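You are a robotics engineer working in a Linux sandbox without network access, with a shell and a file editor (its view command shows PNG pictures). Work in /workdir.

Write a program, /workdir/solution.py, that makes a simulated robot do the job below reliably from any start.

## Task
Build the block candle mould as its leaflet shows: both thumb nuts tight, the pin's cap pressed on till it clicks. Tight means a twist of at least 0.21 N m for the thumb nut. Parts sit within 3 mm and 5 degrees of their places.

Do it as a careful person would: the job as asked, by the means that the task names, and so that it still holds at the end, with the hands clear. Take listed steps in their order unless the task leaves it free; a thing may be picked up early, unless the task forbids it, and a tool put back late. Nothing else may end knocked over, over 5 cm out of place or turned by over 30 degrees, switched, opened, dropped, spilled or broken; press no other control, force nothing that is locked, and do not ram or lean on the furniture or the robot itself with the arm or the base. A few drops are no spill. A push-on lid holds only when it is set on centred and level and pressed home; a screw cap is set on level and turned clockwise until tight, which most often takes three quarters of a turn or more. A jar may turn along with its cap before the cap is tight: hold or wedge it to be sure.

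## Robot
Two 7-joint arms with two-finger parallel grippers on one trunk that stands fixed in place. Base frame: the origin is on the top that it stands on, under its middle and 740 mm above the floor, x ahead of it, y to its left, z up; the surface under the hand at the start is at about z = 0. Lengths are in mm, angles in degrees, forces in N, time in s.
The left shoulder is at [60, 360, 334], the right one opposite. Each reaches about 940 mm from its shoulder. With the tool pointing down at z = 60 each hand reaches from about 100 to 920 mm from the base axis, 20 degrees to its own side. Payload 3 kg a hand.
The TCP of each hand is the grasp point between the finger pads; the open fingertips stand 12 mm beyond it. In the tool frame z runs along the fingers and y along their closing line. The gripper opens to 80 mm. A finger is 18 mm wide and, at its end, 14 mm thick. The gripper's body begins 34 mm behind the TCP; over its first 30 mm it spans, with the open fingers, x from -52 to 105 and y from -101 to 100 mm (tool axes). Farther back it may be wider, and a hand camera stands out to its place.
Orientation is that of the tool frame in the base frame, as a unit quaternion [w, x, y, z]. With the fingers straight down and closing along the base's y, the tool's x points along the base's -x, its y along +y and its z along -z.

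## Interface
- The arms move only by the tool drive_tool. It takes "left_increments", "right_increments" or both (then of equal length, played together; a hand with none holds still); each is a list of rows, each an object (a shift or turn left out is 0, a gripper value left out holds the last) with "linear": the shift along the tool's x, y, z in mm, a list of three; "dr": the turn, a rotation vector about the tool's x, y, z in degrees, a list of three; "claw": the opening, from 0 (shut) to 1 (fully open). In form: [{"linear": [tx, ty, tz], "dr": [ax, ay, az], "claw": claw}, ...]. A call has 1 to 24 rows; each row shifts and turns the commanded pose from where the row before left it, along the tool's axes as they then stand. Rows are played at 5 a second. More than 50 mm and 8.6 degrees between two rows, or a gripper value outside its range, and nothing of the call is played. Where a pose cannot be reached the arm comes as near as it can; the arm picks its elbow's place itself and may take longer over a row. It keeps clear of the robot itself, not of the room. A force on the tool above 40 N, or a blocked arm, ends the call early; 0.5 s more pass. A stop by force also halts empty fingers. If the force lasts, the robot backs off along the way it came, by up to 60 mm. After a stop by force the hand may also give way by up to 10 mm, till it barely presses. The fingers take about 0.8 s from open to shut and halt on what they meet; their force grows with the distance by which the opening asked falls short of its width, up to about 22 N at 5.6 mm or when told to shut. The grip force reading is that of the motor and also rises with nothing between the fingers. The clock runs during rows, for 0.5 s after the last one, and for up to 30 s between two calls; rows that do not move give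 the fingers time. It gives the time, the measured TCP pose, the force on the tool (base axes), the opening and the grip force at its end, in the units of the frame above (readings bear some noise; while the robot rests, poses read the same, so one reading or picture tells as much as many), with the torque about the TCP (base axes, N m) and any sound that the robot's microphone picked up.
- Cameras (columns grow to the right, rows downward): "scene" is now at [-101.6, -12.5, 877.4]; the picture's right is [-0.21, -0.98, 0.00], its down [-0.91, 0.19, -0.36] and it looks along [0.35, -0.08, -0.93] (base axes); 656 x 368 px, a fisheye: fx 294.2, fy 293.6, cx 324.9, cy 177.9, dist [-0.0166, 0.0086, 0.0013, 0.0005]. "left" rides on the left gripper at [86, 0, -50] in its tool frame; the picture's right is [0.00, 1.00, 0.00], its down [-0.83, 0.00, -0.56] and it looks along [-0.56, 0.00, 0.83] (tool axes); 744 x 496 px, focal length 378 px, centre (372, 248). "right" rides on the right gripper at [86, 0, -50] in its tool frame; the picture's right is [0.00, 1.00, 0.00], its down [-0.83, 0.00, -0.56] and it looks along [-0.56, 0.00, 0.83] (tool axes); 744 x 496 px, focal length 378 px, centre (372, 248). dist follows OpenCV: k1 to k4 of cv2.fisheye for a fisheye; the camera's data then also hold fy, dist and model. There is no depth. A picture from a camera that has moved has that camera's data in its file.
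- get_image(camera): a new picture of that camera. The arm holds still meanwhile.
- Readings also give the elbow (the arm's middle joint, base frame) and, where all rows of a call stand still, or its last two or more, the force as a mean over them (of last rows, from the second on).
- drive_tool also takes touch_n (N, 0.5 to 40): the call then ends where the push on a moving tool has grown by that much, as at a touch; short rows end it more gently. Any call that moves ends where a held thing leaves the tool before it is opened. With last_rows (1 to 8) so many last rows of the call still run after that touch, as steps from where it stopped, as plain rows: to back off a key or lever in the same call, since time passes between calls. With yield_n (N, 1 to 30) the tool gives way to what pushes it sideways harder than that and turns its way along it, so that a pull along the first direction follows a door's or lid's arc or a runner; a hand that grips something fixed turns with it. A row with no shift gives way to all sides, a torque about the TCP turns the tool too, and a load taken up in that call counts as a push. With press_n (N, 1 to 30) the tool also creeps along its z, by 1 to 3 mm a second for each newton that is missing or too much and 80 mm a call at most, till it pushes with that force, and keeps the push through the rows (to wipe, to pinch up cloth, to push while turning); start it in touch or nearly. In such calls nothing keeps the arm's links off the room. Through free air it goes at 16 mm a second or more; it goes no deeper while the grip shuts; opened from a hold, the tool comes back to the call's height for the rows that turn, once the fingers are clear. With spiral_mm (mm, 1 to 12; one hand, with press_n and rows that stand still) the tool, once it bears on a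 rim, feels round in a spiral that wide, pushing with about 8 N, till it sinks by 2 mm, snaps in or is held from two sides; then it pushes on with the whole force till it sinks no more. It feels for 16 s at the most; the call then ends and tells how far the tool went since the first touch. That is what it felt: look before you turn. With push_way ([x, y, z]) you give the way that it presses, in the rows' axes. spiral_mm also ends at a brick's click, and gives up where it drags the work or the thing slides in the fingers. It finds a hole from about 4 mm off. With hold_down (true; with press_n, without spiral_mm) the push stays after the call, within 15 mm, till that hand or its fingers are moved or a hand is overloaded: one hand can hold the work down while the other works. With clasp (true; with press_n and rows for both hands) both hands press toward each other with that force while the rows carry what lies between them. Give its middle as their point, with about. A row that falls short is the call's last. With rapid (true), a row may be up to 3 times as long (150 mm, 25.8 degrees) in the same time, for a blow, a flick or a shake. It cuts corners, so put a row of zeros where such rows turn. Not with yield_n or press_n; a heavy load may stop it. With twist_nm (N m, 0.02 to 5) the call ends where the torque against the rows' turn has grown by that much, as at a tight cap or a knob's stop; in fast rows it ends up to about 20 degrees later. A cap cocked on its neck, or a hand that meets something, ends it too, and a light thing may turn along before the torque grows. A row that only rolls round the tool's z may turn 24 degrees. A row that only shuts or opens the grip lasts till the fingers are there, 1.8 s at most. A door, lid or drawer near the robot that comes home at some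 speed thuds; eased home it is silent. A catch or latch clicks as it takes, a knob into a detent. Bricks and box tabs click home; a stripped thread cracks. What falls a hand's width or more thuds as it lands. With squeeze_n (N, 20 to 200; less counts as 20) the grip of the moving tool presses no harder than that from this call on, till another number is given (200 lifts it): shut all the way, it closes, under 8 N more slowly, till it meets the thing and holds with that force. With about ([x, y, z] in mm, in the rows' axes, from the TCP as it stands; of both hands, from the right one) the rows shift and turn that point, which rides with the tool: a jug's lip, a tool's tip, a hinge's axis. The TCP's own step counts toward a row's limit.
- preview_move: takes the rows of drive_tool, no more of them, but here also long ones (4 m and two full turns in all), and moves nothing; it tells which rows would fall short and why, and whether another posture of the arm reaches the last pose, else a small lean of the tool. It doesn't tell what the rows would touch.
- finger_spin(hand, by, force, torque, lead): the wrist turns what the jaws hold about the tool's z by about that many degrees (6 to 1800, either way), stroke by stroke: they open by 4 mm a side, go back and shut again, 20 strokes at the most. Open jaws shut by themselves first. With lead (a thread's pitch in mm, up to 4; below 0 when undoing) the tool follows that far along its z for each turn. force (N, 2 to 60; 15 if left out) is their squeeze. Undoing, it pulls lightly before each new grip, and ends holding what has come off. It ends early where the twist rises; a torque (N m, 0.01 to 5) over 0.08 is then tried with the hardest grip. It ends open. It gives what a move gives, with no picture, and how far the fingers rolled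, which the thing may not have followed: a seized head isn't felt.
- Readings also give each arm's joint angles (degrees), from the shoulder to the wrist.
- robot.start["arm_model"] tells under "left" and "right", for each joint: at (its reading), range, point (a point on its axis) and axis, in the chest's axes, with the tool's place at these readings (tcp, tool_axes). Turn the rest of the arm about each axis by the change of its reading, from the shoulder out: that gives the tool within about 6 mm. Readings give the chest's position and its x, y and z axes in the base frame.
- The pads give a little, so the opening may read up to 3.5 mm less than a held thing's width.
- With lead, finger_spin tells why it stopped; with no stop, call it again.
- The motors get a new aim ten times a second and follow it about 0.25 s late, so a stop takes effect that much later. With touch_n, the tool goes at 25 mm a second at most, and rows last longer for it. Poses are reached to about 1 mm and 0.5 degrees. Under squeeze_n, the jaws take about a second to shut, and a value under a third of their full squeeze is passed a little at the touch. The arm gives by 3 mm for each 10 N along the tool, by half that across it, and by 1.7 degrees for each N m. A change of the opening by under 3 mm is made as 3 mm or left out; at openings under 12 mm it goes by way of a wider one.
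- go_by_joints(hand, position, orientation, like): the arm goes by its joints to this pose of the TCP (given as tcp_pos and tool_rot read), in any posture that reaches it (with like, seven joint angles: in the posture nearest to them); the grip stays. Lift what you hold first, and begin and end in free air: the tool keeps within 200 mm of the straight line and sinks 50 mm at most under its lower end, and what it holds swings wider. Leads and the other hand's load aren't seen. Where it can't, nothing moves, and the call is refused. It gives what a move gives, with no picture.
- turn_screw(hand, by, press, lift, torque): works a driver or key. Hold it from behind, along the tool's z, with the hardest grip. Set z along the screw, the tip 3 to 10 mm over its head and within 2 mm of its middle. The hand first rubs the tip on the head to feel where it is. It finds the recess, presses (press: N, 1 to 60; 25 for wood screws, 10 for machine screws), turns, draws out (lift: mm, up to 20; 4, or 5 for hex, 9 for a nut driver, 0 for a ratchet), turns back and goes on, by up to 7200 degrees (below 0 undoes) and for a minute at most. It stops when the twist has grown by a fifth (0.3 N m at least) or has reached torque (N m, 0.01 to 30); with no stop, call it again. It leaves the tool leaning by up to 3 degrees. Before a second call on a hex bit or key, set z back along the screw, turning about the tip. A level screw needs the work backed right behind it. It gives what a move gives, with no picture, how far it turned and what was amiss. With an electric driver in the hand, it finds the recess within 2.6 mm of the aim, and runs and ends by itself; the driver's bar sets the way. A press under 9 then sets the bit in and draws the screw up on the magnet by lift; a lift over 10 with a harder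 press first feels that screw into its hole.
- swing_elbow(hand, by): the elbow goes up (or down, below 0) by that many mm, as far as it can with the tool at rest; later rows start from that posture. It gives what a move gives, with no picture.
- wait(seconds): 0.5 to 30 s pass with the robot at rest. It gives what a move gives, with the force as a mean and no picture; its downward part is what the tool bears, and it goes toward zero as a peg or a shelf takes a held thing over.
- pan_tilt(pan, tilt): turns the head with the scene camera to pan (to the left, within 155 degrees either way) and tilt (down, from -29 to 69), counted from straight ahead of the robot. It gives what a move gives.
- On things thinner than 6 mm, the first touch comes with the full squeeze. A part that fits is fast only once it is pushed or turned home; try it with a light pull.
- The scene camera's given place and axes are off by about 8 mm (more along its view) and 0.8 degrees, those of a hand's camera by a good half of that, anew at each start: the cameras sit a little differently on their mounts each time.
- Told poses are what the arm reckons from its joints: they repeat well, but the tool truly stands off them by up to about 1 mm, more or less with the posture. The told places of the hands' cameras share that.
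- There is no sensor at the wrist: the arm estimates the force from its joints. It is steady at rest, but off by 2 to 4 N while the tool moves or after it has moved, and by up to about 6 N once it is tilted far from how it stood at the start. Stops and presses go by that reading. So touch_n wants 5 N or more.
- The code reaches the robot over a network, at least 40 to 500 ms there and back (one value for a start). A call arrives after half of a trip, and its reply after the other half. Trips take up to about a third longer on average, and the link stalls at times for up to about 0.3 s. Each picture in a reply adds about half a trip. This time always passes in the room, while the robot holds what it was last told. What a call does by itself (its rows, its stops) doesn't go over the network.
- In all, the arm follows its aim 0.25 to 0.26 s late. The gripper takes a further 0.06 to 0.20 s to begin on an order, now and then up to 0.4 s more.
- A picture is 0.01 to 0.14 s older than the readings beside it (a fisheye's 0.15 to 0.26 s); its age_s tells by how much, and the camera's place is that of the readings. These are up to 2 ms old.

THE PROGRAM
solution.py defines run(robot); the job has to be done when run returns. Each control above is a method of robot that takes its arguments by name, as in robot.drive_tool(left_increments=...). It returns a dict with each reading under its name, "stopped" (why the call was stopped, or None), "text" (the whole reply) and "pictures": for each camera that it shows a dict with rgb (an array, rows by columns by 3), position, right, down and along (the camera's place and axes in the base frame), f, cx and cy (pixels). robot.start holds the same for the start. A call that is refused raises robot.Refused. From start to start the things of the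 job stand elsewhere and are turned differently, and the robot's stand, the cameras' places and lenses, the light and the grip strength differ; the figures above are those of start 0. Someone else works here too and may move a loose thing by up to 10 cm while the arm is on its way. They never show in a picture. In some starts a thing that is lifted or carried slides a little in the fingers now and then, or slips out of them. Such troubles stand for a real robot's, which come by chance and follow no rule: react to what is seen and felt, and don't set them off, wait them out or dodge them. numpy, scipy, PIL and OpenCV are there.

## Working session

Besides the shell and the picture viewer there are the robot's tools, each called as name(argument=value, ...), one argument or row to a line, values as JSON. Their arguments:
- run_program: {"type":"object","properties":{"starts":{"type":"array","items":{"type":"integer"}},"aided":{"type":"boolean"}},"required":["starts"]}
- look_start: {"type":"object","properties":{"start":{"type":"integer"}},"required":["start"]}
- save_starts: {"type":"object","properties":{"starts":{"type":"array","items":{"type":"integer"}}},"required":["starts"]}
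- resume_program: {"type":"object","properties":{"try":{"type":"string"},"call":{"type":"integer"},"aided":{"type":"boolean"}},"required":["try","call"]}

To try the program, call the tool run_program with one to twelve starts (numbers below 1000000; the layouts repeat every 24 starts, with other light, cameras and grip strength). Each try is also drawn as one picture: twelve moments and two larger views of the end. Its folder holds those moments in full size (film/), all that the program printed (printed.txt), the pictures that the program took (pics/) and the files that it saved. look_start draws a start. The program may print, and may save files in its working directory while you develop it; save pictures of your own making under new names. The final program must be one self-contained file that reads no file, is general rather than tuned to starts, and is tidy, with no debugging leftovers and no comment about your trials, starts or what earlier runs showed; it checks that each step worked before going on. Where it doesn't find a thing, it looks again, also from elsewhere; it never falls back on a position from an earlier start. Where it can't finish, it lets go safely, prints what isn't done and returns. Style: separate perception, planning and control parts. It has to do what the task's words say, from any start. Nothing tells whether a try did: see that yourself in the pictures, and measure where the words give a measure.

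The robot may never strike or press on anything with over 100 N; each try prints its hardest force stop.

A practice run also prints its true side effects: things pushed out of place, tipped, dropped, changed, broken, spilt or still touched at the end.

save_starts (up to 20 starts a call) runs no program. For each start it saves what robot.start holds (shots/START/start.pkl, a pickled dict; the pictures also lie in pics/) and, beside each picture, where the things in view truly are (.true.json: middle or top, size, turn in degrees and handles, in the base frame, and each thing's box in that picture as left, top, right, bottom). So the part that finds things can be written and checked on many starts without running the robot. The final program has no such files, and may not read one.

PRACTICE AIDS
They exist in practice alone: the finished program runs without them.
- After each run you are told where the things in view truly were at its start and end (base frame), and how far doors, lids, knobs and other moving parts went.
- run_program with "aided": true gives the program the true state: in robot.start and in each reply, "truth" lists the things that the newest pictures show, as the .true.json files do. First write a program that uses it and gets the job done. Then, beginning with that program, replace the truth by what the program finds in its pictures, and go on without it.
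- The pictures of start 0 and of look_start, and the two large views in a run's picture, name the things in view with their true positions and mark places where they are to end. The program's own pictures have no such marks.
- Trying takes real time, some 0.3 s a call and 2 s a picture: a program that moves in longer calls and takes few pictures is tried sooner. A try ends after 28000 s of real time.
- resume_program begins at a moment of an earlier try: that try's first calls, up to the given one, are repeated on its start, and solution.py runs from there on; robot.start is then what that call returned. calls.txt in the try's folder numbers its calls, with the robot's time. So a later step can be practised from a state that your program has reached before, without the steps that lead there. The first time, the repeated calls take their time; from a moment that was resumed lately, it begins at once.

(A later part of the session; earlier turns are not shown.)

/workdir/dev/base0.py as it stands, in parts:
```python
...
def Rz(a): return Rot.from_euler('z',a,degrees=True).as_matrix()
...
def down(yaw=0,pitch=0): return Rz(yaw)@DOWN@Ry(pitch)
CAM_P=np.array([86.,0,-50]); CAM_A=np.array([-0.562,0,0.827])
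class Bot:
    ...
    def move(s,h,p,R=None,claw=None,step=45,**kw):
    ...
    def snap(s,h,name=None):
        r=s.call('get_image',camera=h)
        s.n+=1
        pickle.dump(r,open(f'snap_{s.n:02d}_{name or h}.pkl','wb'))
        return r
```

run_program(
  starts=[0],
  aided=true,
)

```text
start 0: the program ran to its end; ended at 50 s after 39 calls; force stops 0; side effects: none; picture: runs/004_start0/film.png
truly, at the start (base frame, mm): mould base middle [145.0, -137.0, 69.0], turned -6.0 degrees; mould pad middle [361.0, -83.0, 7.0], turned 97.0 degrees; corner post middle [461.0, 119.0, 55.0], turned -88.0 degrees; corner post middle [462.0, 69.0, 55.0], turned -88.0 degrees; corner post middle [411.0, 117.0, 55.0], turned -88.0 degrees; corner post middle [412.0, 67.0, 55.0], turned -88.0 degrees; fluted mould wall middle [362.0, 90.0, 48.0], turned -88.0 degrees; fluted mould wall middle [324.0, 89.0, 48.0], turned -88.0 degrees; smooth mould wall middle [286.0, 87.0, 48.0], turned -88.0 degrees; smooth mould wall middle [248.0, 86.0, 48.0], turned -88.0 degrees; top frame middle [395.0, -331.0, 17.0], turned -77.0 degrees; centring bar middle [310.0, -351.0, 16.0], turned -77.0 degrees; thumb nut middle [325.0, -185.0, 7.0], turned 170.0 degrees; light switch rocker middle [785.0, -300.0, 453.0], turned to 7.0 degrees (shut -7.0, open 7.0); white interlocking candle middle [405.0, 198.0, 17.0], turned -85.0 degrees; brown interlocking candle middle [405.0, 290.0, 17.0], turned -96.0 degrees
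truly, at the end (base frame, mm): mould base middle [145.0, -137.0, 69.0], turned -6.0 degrees; mould pad middle [361.0, -83.0, 7.0], turned 97.0 degrees; wick pin middle [439.0, 16.0, 64.0], turned 92.0 degrees; corner post middle [461.0, 119.0, 55.0], turned -88.0 degrees; corner post middle [462.0, 69.0, 55.0], turned -88.0 degrees; corner post middle [411.0, 117.0, 55.0], turned -88.0 degrees; corner post middle [412.0, 67.0, 55.0], turned -88.0 degrees; fluted mould wall middle [362.0, 90.0, 48.0], turned -88.0 degrees; fluted mould wall middle [324.0, 89.0, 48.0], turned -88.0 degrees; smooth mould wall middle [286.0, 87.0, 48.0], turned -88.0 degrees; smooth mould wall middle [248.0, 86.0, 48.0], turned -88.0 degrees; thumb nut middle [325.0, -185.0, 7.0], turned 170.0 degrees; parts block middle [359.0, 63.0, 9.0], turned -88.0 degrees; teal interlocking candle middle [320.0, 203.0, 17.0], turned -177.0 degrees; white interlocking candle middle [405.0, 198.0, 17.0], turned -85.0 degrees; blue interlocking candle middle [241.0, 208.0, 17.0], turned -4.0 degrees
truly, parts that move: light switch rocker turns from -7 (shut) to 7 (open) degrees: 7 at the start, 7 to 7 on the way, 7 at the end
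-0.4 -0.4  0.4] [-0.01 -0.17  0.11] t 9.5 q [-5.4, -4.3, 19.6, 133.2, -3.9, 36.2, 17.1] F [-0.6, 0.9, 0.0] []
move right [544.6 -20.  234.6] err [ 0.6 -0.4  0.1] [-0.01 -0.17  0.11] t 12.0 q [8.2, 11.0, 28.3, 124.8, -24.6, 35.5, 54.3] F [0.3, -0.2, 1.9] []
move right [ 544.6 -230.   234.6] err [-0.   1.1  0.3] [-0.01  0.18  0.11] t 14.5 q [-3.6, -4.9, 19.3, 144.8, -5.4, 25.7, 20.3] F [-2.1, 0.1, 0.1] []
move right [481.9 -20.  184.2] err [ 0.8  1.2 -0.6] [ 0.14  0.07 -0.21] t 16.4 q [9.8, 9.8, 29.2, 135.0, -30.8, 27.9, 64.7] F [-0.2, -1.0, 0.7] []
move right [ 481.9 -230.   184.2] err [-0.4 -1.   0.4] [0.11 0.18 0.01] t 18.2 q [-0.2, -7.2, 17.6, 157.3, -8.0, 15.5, 24.9] F [-1.4, 0.5, 1.1] []
taken
move right [ 300 -150  380] err [-1.3  1.3 -1.1] [-0.46 -0.46  0.11] t 20.3 q [17.9, -47.1, 19.5, 150.6, 14.0, 75.0, 27.7] F [-0.4, -1.2, 0.5] []
move right [ 145.  -219.6  208.1] err [48.1 22.8 53.6] [  0.08  -0.08 -27.74] t 23.7 q [-2.9, -98.8, 51.7, 173.8, 52.8, 102.5, -60.1] F [-0.5, -0.8, 1.4] []
move right [ 145.  -111.7  252.8] err [ 3.8 -7.8  1.1] [ 2.26 -0.45 -1.98] t 25.7 q [3.6, -72.4, 67.1, 153.9, 37.8, 97.2, -60.5] F [0.4, -1.2, 1.1] []
move right [361.7 -83.   84.1] err [-0.7  0.4 -0.8] [0.23 0.34 0.  ] t 30.0 q [2.2, 11.5, 36.0, 153.4, -20.5, 18.4, 57.3] F [0.1, -0.4, 1.0] []
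move right [ 326.7 -185.    84.1] err [0.5 1.1 0.1] [ 0.11 -0.23 -0.46] t 32.1 q [-6.9, -1.6, 41.9, 170.0, 5.2, 11.0, 30.2] F [-1.6, -0.8, 0.7] []
move right [ 402.6 -335.   153.1] err [ 0.1 -0.2  0. ] [-0.05  0.13  0.25] t 34.6 q [-19.5, 1.1, 22.8, 145.0, 1.3, 64.1, 2.2] F [-1.3, -1.7, 0.8] []
move right [ 326.7 -335.   150.2] err [0.6 0.  0.9] [-0.11 -0.23  0.  ] t 37.4 q [-46.5, -60.6, 73.6, 173.4, 70.3, 62.5, -39.5] F [-0.8, -0.3, 1.1] []
move right [ 350 -100  380] err [ 0.3 -0.7 -0.8] [-0.11  0.    0.  ] t 39.9 q [-37.7, -68.4, 54.9, 136.4, 49.8, 95.7, -3.2] F [-1.0, -0.4, 0.9] []
move right [416.8  37.1 175.4] err [-0.7  1.2 -0.1] [0.08 0.31 0.  ] t 42.1 q [-55.3, -56.5, 96.5, 124.9, 64.4, 67.1, -52.9] F [-0.5, -0.4, -0.2] []
move right [467.   90.  183.2] err [ 0.3 -0.3  0.8] [-0.19 -0.2   0.17] t 44.7 q [-89.5, -60.3, 108.9, 88.4, 64.1, 103.8, 11.3] F [-1.5, -0.6, 1.3] []
move right [288.4  52.5 200.2] err [-0.2 -0.1 -0.4] [ 0.57 -0.07 -0.1 ] t 47.2 q [-29.0, -51.4, 87.1, 137.2, 60.4, 64.3, -40.3] F [0.1, -0.3, 0.1] []
move right [344.8  90.  203.1] err [-0.2  0.8  0.5] [-0.3   0.16  0.2 ] t 50.0 q [-66.3, -50.5, 102.2, 109.7, 61.6, 97.7, 14.4] F [-1.1, -0.7, 1.4] []
```

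```bash
cd /workdir; ls -R runs/004_start0 | head -90; cat runs/004_start0/calls.txt | cut -c1-200 | head -20; sed -n 2,60p runs/004_start0/printed.txt | cut -c1-250
```

```text
runs/004_start0:
calls.txt
film
film.png
last.pkl
pics
printed.txt
snap_01_leaf.pkl
snap_02_leaf.pkl
snap_03_leaf.pkl
snap_04_leaf.pkl
snap_05_leaf.pkl
snap_06_leaf.pkl
snap_07_leaf.pkl
snap_08_base.pkl
snap_09_base.pkl
snap_10_pad.pkl
snap_11_nut.pkl
snap_12_frame.pkl
snap_13_frame.pkl
snap_14_posts.pkl
snap_15_posts.pkl
snap_16_walls.pkl
snap_17_walls.pkl
snap_18_scene.pkl
solution.py

runs/004_start0/film:
00_0s.png
01_6s.png
02_12s.png
03_18s.png
04_24s.png
05_30s.png
06_30s.png
07_37s.png
08_45s.png
09_50s.png
10_50s.png
11_50s.png

runs/004_start0/pics:
000_left.json
000_left.png
000_right.json
000_right.png
000_scene.json
000_scene.png
005_right.json
005_right.png
007_right.json
007_right.png
009_right.json
009_right.png
012_right.json
012_right.png
014_right.json
014_right.png
016_right.json
016_right.png
019_right.json
019_right.png
023_right.json
023_right.png
025_right.json
025_right.png
028_right.json
028_right.png
030_right.json
030_right.png
032_right.json
032_right.png
035_right.json
035_right.png
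038_right.json
038_right.png
041_right.json
041_right.png
043_right.json
043_right.png
046_right.json
046_right.png
047_scene.json
047_scene.png
1 2.8 s drive_tool
2 4.6 s drive_tool
3 5.8 s drive_tool
4 5.9 s get_image
5 7.7 s drive_tool
6 7.8 s get_image
7 9.5 s drive_tool
8 9.6 s get_image
9 12.0 s drive_tool
10 12.1 s get_image
11 14.5 s drive_tool
12 14.6 s get_image
13 16.4 s drive_tool
14 16.5 s get_image
15 18.2 s drive_tool
16 18.3 s get_image
17 20.3 s drive_tool
18 23.7 s drive_tool
19 23.8 s get_image
20 25.7 s drive_tool
move left [450 400 350] err [-0.1 -0.4 -0.3] [0. 0. 0.] t 2.8 q [3.5, -28.6, -8.5, 144.3, -4.5, 64.1, -1.9] F [0.8, -0.8, 0.5] []
move right [ 400 -200  380] err [-0.4 -1.  -0.3] [-0.11 -0.23  0.  ] t 4.6 q [10.6, -33.7, 12.6, 143.3, 7.2, 69.8, 18.7] F [0.2, -0.4, 0.8] []
clock: 4.6
left_tcp_pos: [451.1, 399.4, 349.6]
left_tool_rot: [0.0, 0.0, 1.0, 0.0]
left_wrist_force: [0.1, -1.5, 0.1]
left_ft_torque: [0.09, -0.04, -0.02]
left_gripper_width: 80.0
left_finger_force: 0.1
left_joint angles: [3.6, -28.4, -8.5, 144.2, -4.5, 64.1, -1.9]
left_elbow: [-18.0, 377.0, 651.0]
right_tcp_pos: [399.6, -201.0, 379.7]
right_tool_rot: [0.002, 0.0, 1.0, -0.001]
right_wrist_force: [0.2, -0.4, 0.8]
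right_ft_torque: [0.06, 0.04, 0.15]
right_gripper_width: 80.0
right_finger_force: 0.2
right_joint angles: [10.6, -33.7, 12.6, 143.3, 7.2, 69.8, 18.7]
right_elbow: [-50.0, -362.0, 642.2]
right joints allow a turn about the tool's z of: [130.0, -290.0]
chest position: [-0.0, 0.0, 333.9]
chest axes: [[1.0, 0.0, 0.0], [0.0, 1.0, 0.0], [0.0, 0.0, 1.0]]
head pan, tilt: [-12.0, 68.8]
move right [ 446.2 -130.   324.6] err [0.4 0.4 0.4] [-0.01  0.41  0.11] t 5.8 q [9.2, -24.1, 23.2, 146.8, 2.5, 43.0, 29.8] F [1.5, -0.7, 2.0] []
move right [592.2 -20.  298.1] err [0.3 0.  0.1] [ 0.14 -0.06 -0.21] t 7.7 q [6.6, 11.9, 28.8, 113.6, -20.2, 45.1, 47.5] F [-0.9, -0.2, 0.2] []
move right [ 592.2 -230.   298.1] err [-0.4 -0.4  0.4] [-0.01 -0.17  0.11] t 9.5 q [-5.4, -4.3, 19.6, 133.2, -3.9, 36.2, 17.1] F [-0.6, 0.9, 0.0] []
move right [544.6 -20.  234.6] err [ 0.6 -0.4  0.1] [-0.01 -0.17  0.11] t 12.0 q [8.2, 11.0, 28.3, 124.8, -24.6, 35.5, 54.3] F [0.3, -0.2, 1.9] []
move right [ 544.6 -230.   234.6] err [-0.   1.1  0.3] [-0.01  0.18  0.11] t 14.5 q [-3.6, -4.9, 19.3, 144.8, -5.4, 25.7, 20.3] F [-2.1, 0.1, 0.1] []
move right [481.9 -20.  184.2] err [ 0.8  1.2 -0.6] [ 0.14  0.07 -0.21] t 16.4 q [9.8, 9.8, 29.2, 135.0, -30.8, 27.9, 64.7] F [-0.2, -1.0, 0.7] []
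move right [ 481.9 -230.   184.2] err [-0.4 -1.   0.4] [0.11 0.18 0.01] t 18.2 q [-0.2, -7.2, 17.6, 157.3, -8.0, 15.5, 24.9] F [-1.4, 0.5, 1.1] []
taken
move right [ 300 -150  380] err [-1.3  1.3 -1.1] [-0.46 -0.46  0.11] t 20.3 q [17.9, -47.1, 19.5, 150.6, 14.0, 75.0, 27.7] F [-0.4, -1.2, 0.5] []
move right [ 145.  -219.6  208.1] err [48.1 22.8 53.6] [  0.08  -0.08 -27.74] t 23.7 q [-2.9, -98.8, 51.7, 173.8, 52.8, 102.5, -60.1] F [-0.5, -0.8, 1.4] []
move right [ 145.  -111.7  252.8] err [ 3.8 -7.8  1.1] [ 2.26 -0.45 -1.98] t 25.7 q [3.6, -72.4, 67.1, 153.9, 37.8, 97.2, -60.5] F [0.4, -1.2, 1.1] []
move right [361.7 -83.   84.1] err [-0.7  0.4 -0.8] [0.23 0.34 0.  ] t 30.0 q [2.2, 11.5, 36.0, 153.4, -20.5, 18.4, 57.3] F [0.1, -0.4, 1.0] []
move right [ 326.7 -185.    84.1] err [0.5 1.1 0.1] [ 0.11 -0.23 -0.46] t 32.1 q [-6.9, -1.6, 41.9, 170.0, 5.2, 11.0, 30.2] F [-1.6, -0.8, 0.7] []
move right [ 402.6 -335.   153.1] err [ 0.1 -0.2  0. ] [-0.05  0.13  0.25] t 34.6 q [-19.5, 1.1, 22.8, 145.0, 1.3, 64.1, 2.2] F [-1.3, -1.7, 0.8] []
move right [ 326.7 -335.   150.2] err [0.6 0.  0.9] [-0.11 -0.23  0.  ] t 37.4 q [-46.5, -60.6, 73.6, 173.4, 70.3, 62.5, -39.5] F [-0.8, -0.3, 1.1] []
move right [ 350 -100  380] err [ 0.3 -0.7 -0.8] [-0.11  0.    0.  ] t 39.9 q [-37.7, -68.4, 54.9, 136.4, 49.8, 95.7, -3.2] F [-1.0, -0.4, 0.9] []
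move right [416.8  37.1 175.4] err [-0.7  1.2 -0.1] [0.08 0.31 0.  ] t 42.1 q [-55.3, -56.5, 96.5, 124.9, 64.4, 67.1, -52.9] F [-0.5, -0.4, -0.2] []
move right [467.   90.  183.2] err [ 0.3 -0.3  0.8] [-0.19 -0.2   0.17] t 44.7 q [-89.5, -60.3, 108.9, 88.4, 64.1, 103.8, 11.3] F [-1.5, -0.6, 1.3] []
move right [288.4  52.5 200.2] err [-0.2 -0.1 -0.4] [ 0.57 -0.07 -0.1 ] t 47.2 q [-29.0, -51.4, 87.1, 137.2, 60.4, 64.3, -40.3] F [0.1, -0.3, 0.1] []
move right [344.8  90.  203.1] err [-0.2  0.8  0.5] [-0.3   0.16  0.2 ] t 50.0 q [-66.3, -50.5, 102.2, 109.7, 61.6, 97.7, 14.4] F [-1.1, -0.7, 1.4] []
```

```bash
cd /workdir; cat > dev/mont.py <<'EOF'
import sys,cv2,numpy as np
# usage: mont.py out cols scale rot files...
out,cols,sc,rot=sys.argv[1],int(sys.argv[2]),float(sys.argv[3]),int(sys.argv[4])
ims=[]
for f in sys.argv[5:]:
    im=cv2.imread(f)
    if rot: im=cv2.rotate(im,cv2.ROTATE_180)
    im=cv2.resize(im,(int(744*sc),int(496*sc)),interpolation=cv2.INTER_CUBIC if sc>1 else cv2.INTER_AREA)
    cv2.putText(im,f.split('/')[-1],(4,14),0,0.5,(0,255,255),1)
    ims.append(im)
while len(ims)%cols: ims.append(np.zeros_like(ims[0]))
cv2.imwrite(out,np.vstack([np.hstack(ims[i:i+cols]) for i in range(0,len(ims),cols)]))
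EOF
P=runs/004_start0/pics; python3 dev/mont.py tmp/a.png 1 2 1 $P/005_right.png;  python3 dev/mont.py tmp/b.png 2 1.3 1 $P/007_right.png $P/009_right.png $P/016_right.png $P/019_right.png
```

```text
(no output)
```

View /workdir/tmp/a.png

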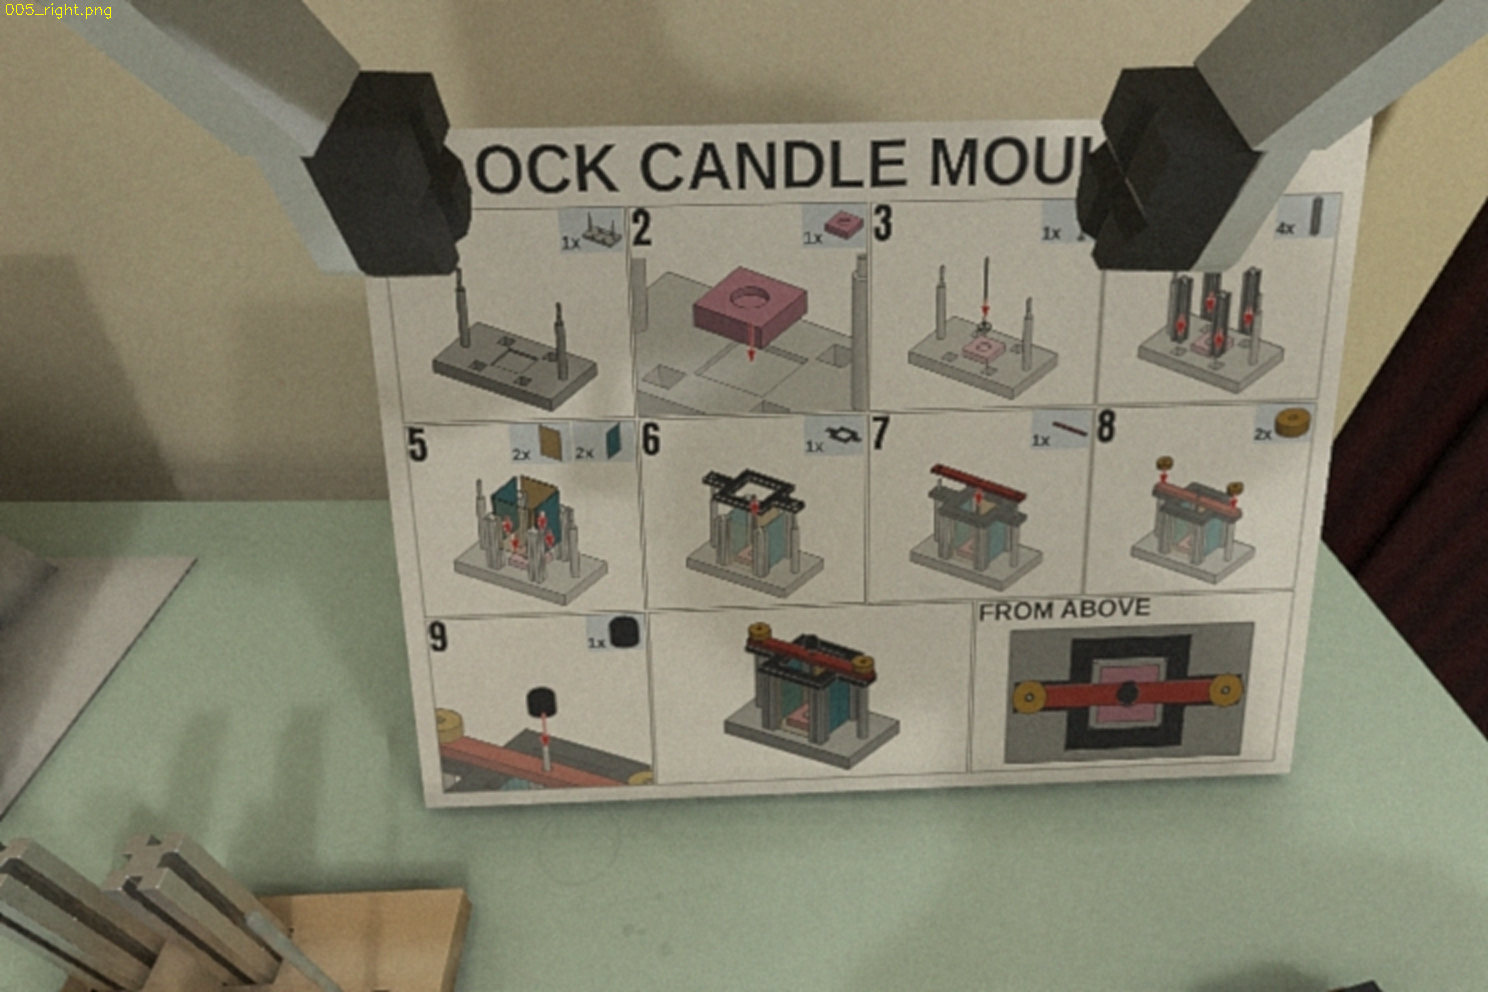

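View /workdir/tmp/b.png

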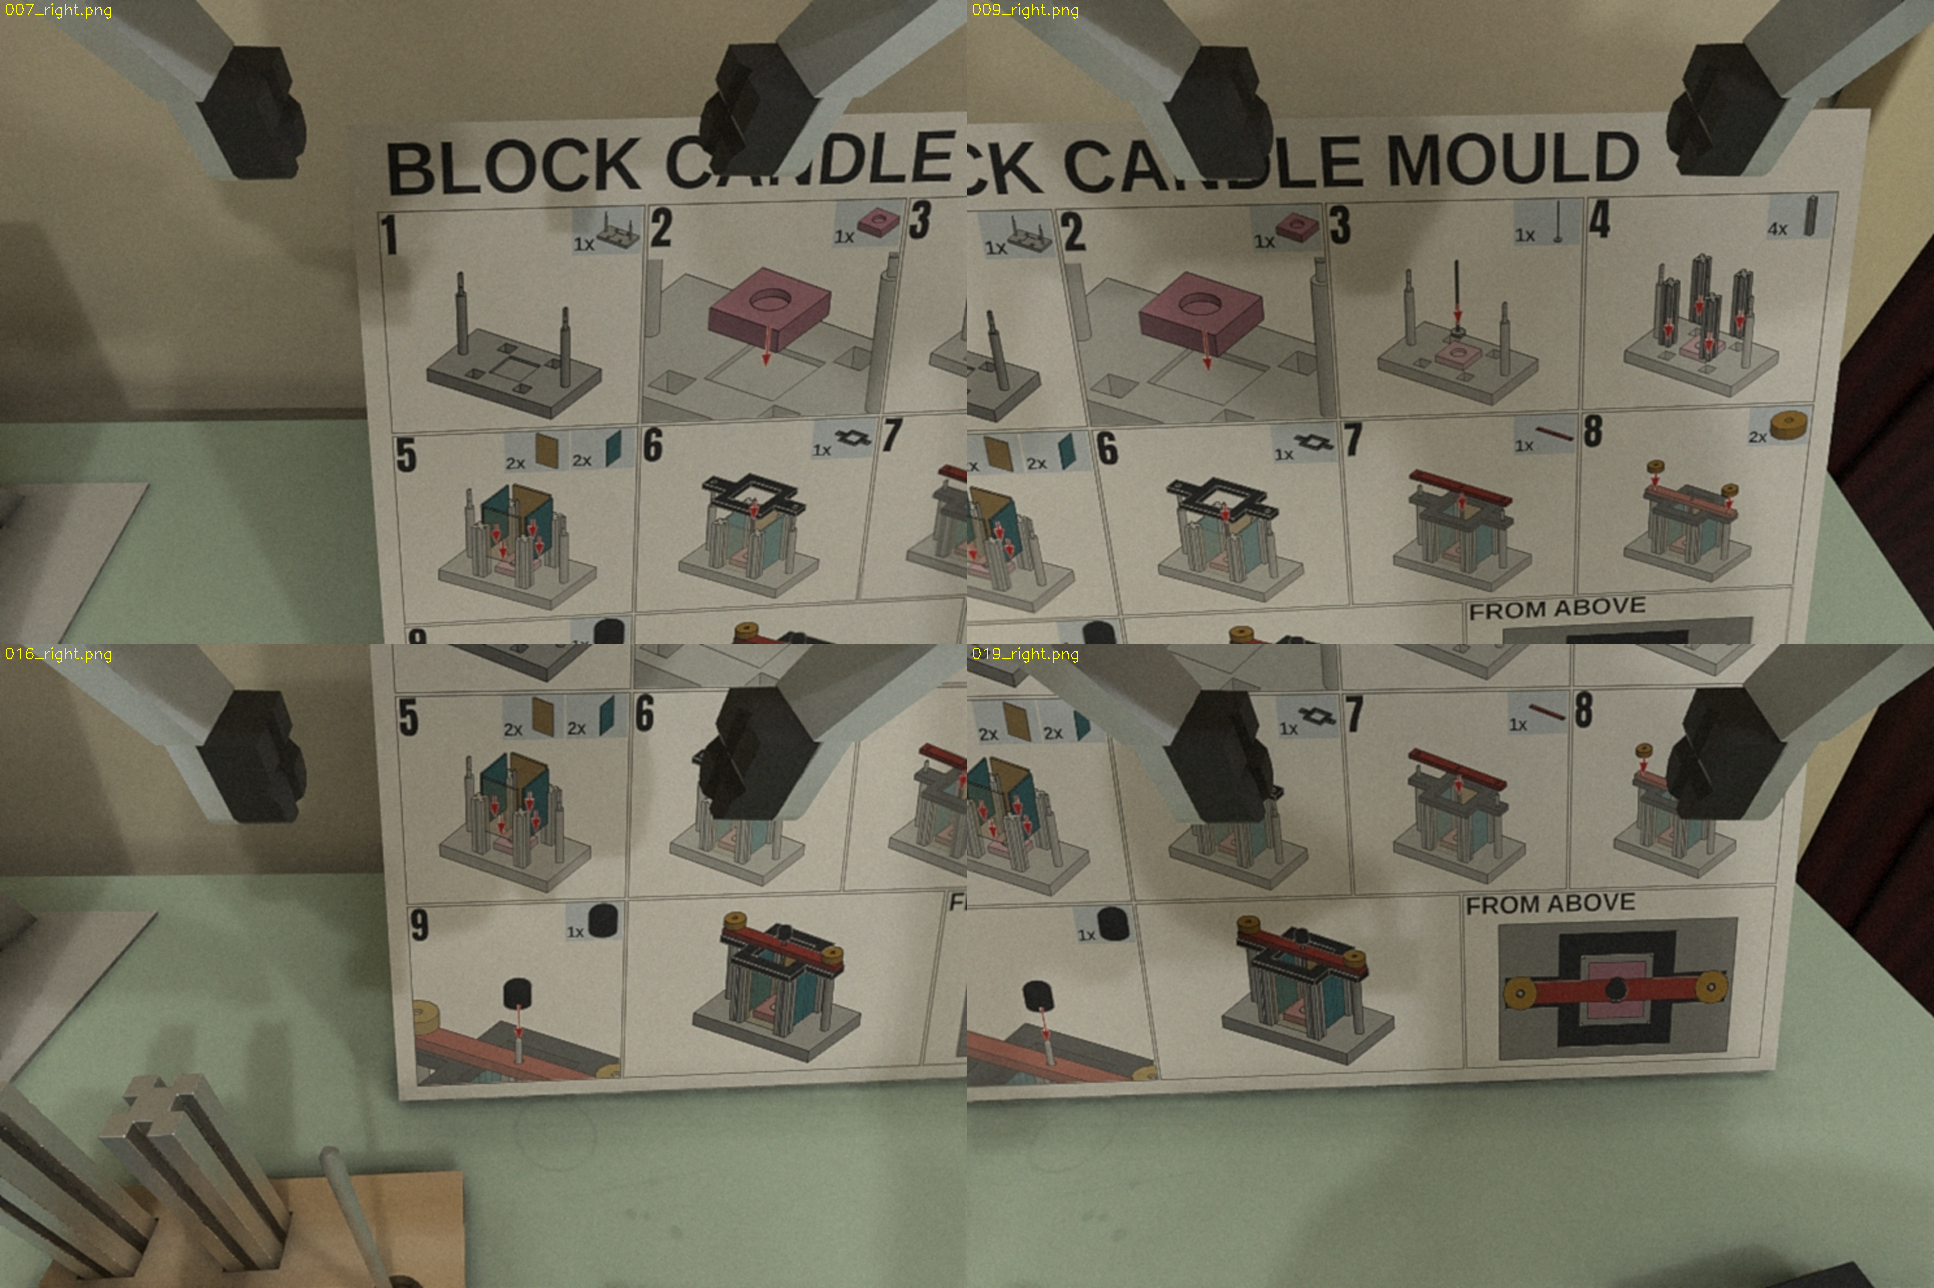

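```bash
cd /workdir; P=runs/004_start0/pics; python3 dev/mont.py tmp/a.png 2 1.3 1 $P/023_right.png $P/025_right.png $P/028_right.png $P/030_right.png $P/032_right.png $P/035_right.png;  python3 dev/mont.py tmp/b.png 2 1.3 1 $P/038_right.png $P/041_right.png $P/043_right.png $P/046_right.png
python3 -c "
import cv2,numpy as np
a=cv2.rotate(cv2.imread('$P/007_right.png'),cv2.ROTATE_180); b=cv2.rotate(cv2.imread('$P/016_right.png'),cv2.ROTATE_180)
A=cv2.resize(a[320:480,300:500],None,fx=5,fy=5,interpolation=cv2.INTER_CUBIC);B=cv2.resize(b[180:340,500:700],None,fx=5,fy=5,interpolation=cv2.INTER_CUBIC)
cv2.imwrite('tmp/c.png',cv2.convertScaleAbs(np.hstack([A,B]),alpha=1.6))"
```

```text
(no output)
```

View /workdir/tmp/a.png

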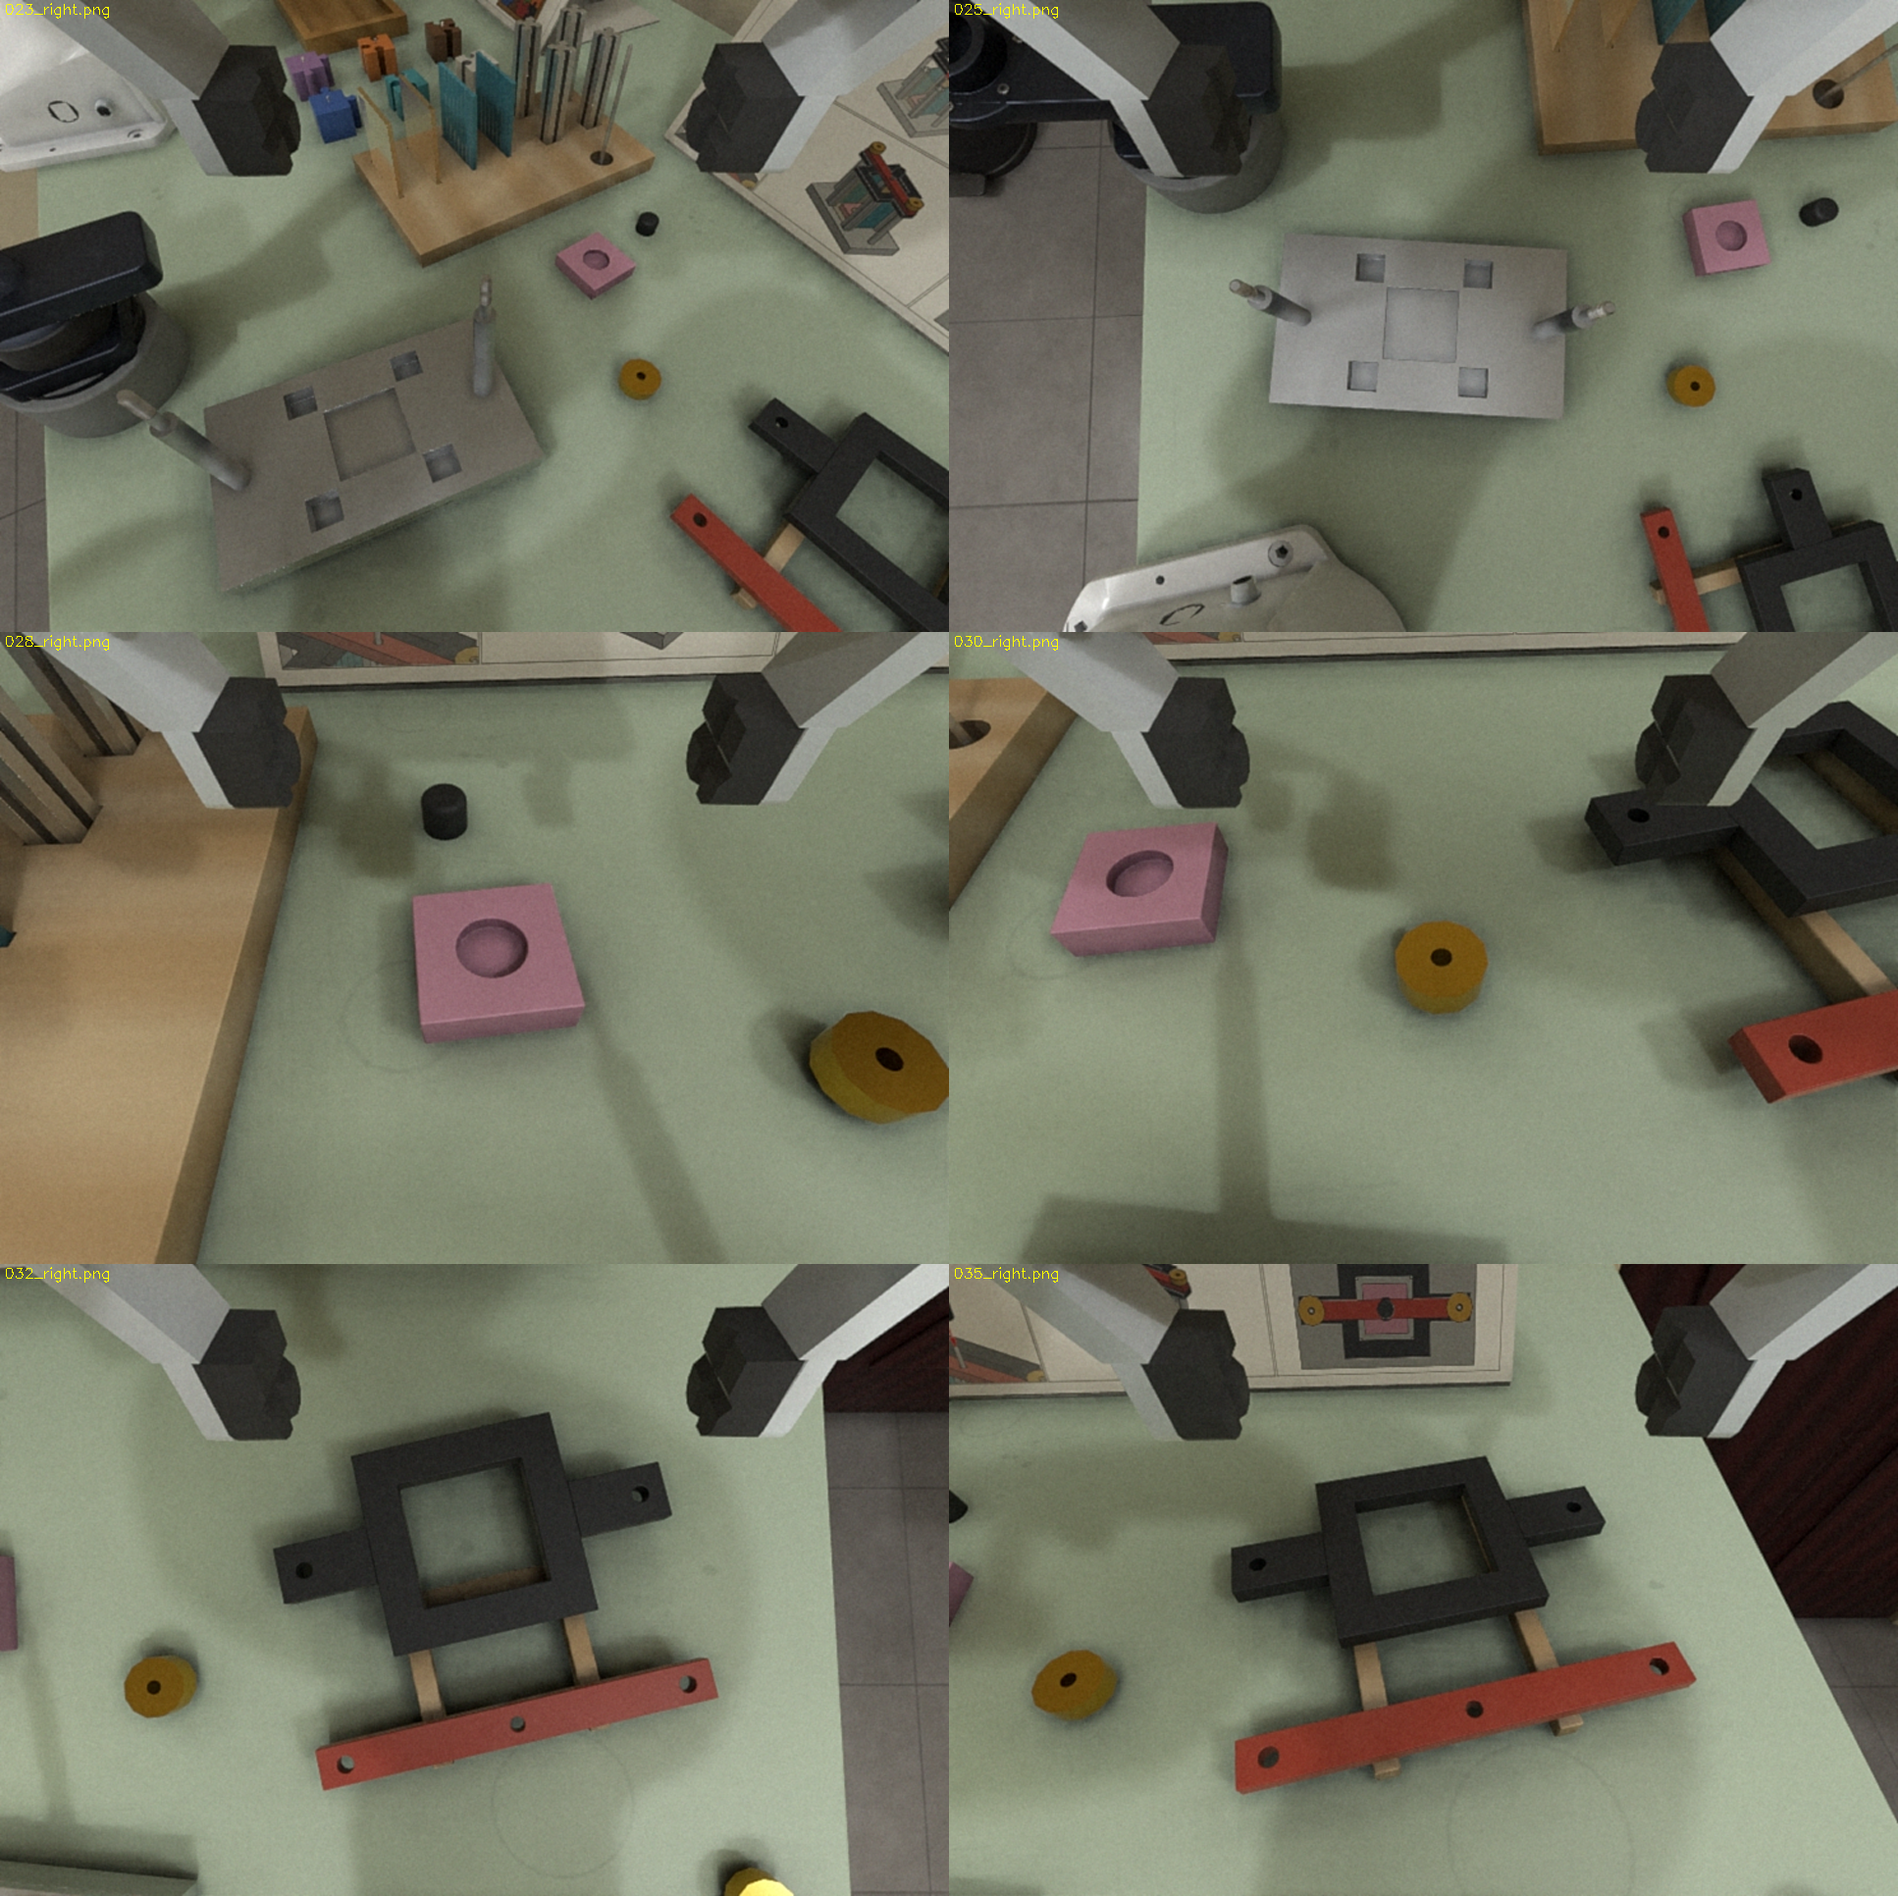

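View /workdir/tmp/b.png

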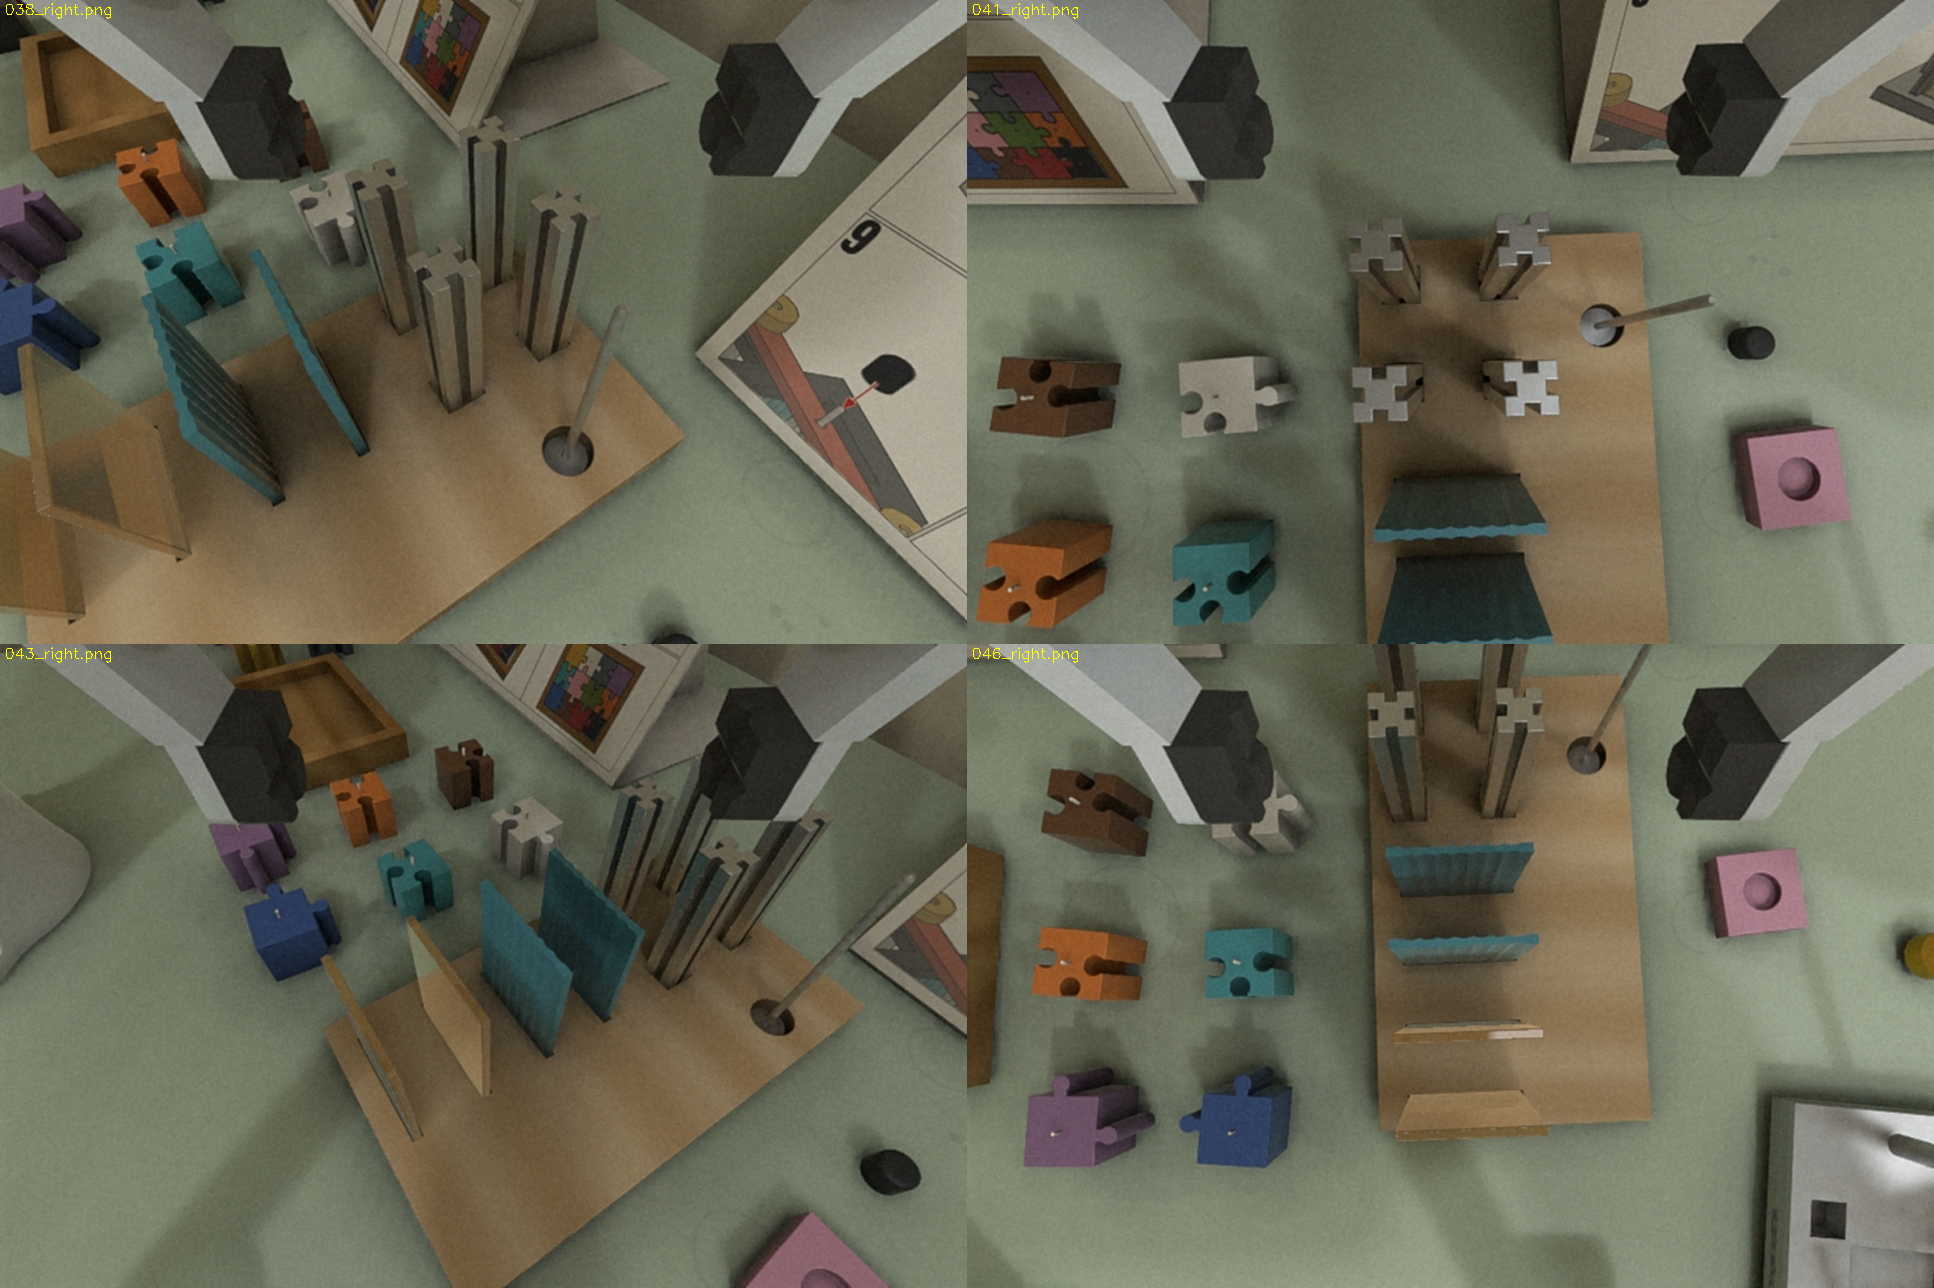

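View /workdir/tmp/c.png

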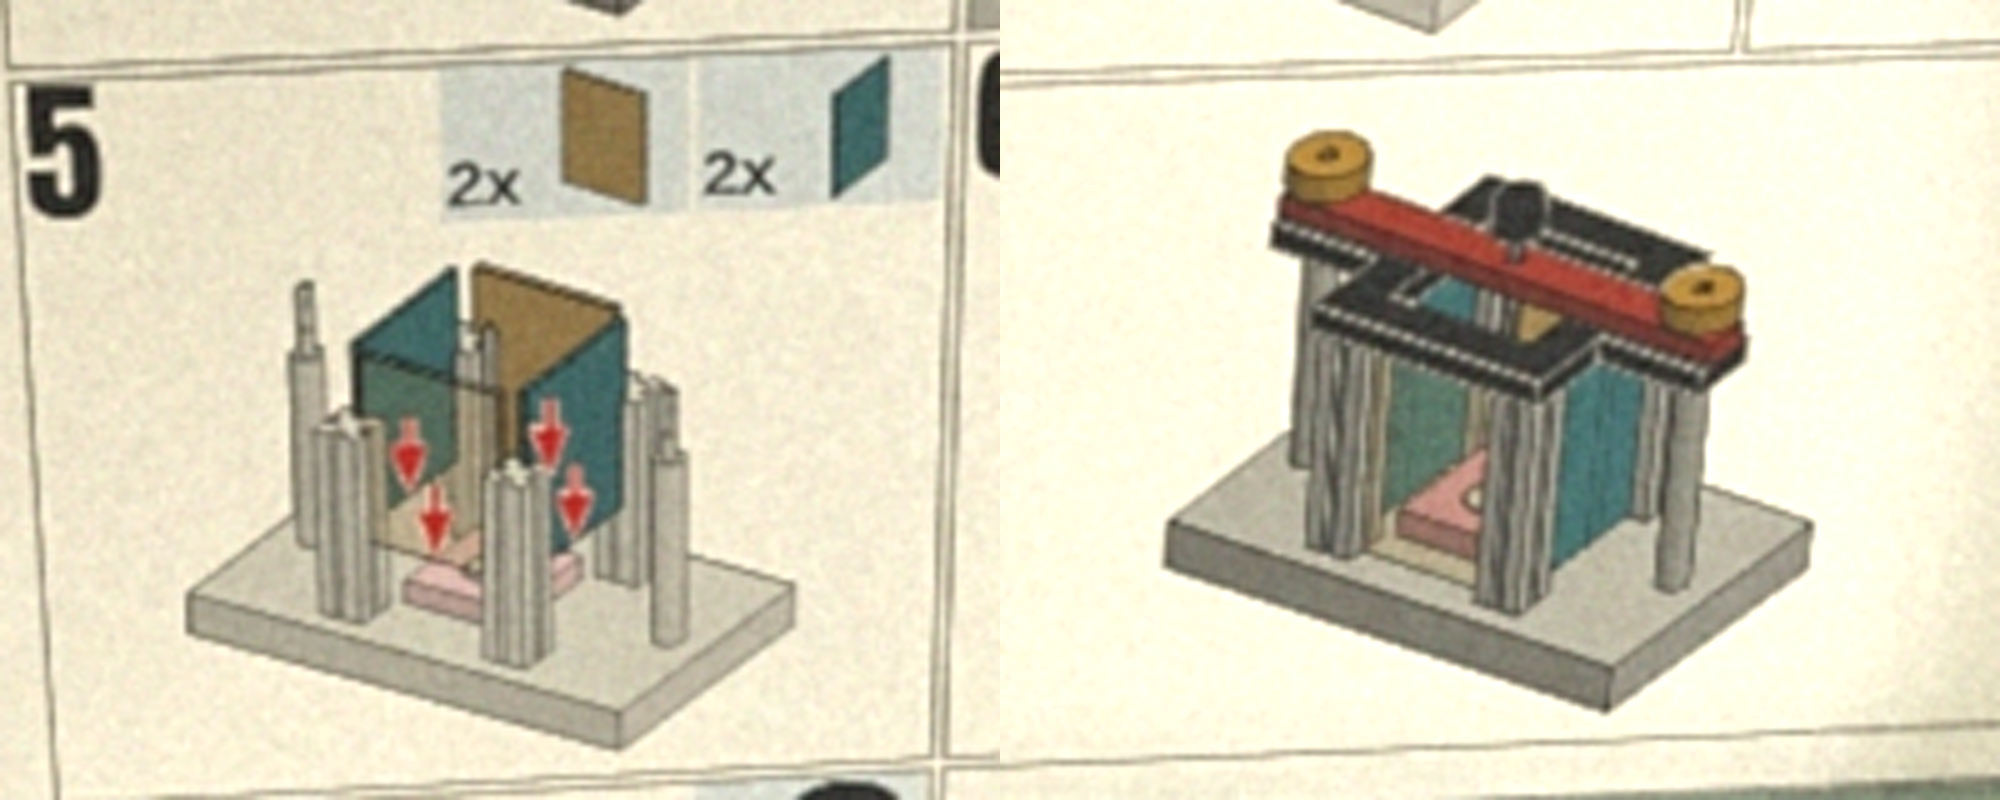

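```bash
cd /workdir; cat dev/base0.py - > solution.py <<'EOF'
def run(robot):
    b=Bot(robot)
    b.move('right',[450,-300,380],down(0))
    b.move('left',[350,150,300],down(0))
    def view(h,cam,tgt,name):
        a=np.array(tgt,float)-cam; a/=np.linalg.norm(a)
        r=np.cross([0,0,1.],a); r/=np.linalg.norm(r)   # tool y
        d=np.cross(a,r)
        C=np.array([[0,1,0],[-0.827,0,-0.562],[-0.562,0,0.827]]).T
        R=np.array([r,d,a]).T@C.T
        b.move(h,np.array(cam)-R@CAM_P,R)
        b.snap(h,name)
    view('right',np.array([350,-120,370.]),[350,150,340],'hand')
    for yaw in (45,90,135):
        b.move('left',[350,150,300],down(yaw)); b.snap('right')
    for yaw in (0,-45,-90):
        b.move('left',[350,150,300],down(yaw)); b.snap('right')
    b.move('left',[350,150,300],down(-90),claw=0.25); b.move('left',[350,150,300],down(-90),claw=0.25); b.snap('right'); b.snap('left')
    b.move('left',[350,150,300],down(-90),claw=0.0); b.move('left',[350,150,300],down(-90),claw=0.0); b.snap('right'); b.snap('left')
    print(b.last['text'])
    b.move('left',[350,100,350],down(-90,-80),claw=1); b.snap('right')
    b.move('left',[350,50,350],down(-90,-80),claw=1); b.snap('right')
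    b.move('left',[350,50,350],down(-90,-80)@Rz(40),claw=1); b.snap('right')
EOF
```

```text
(no output)
```

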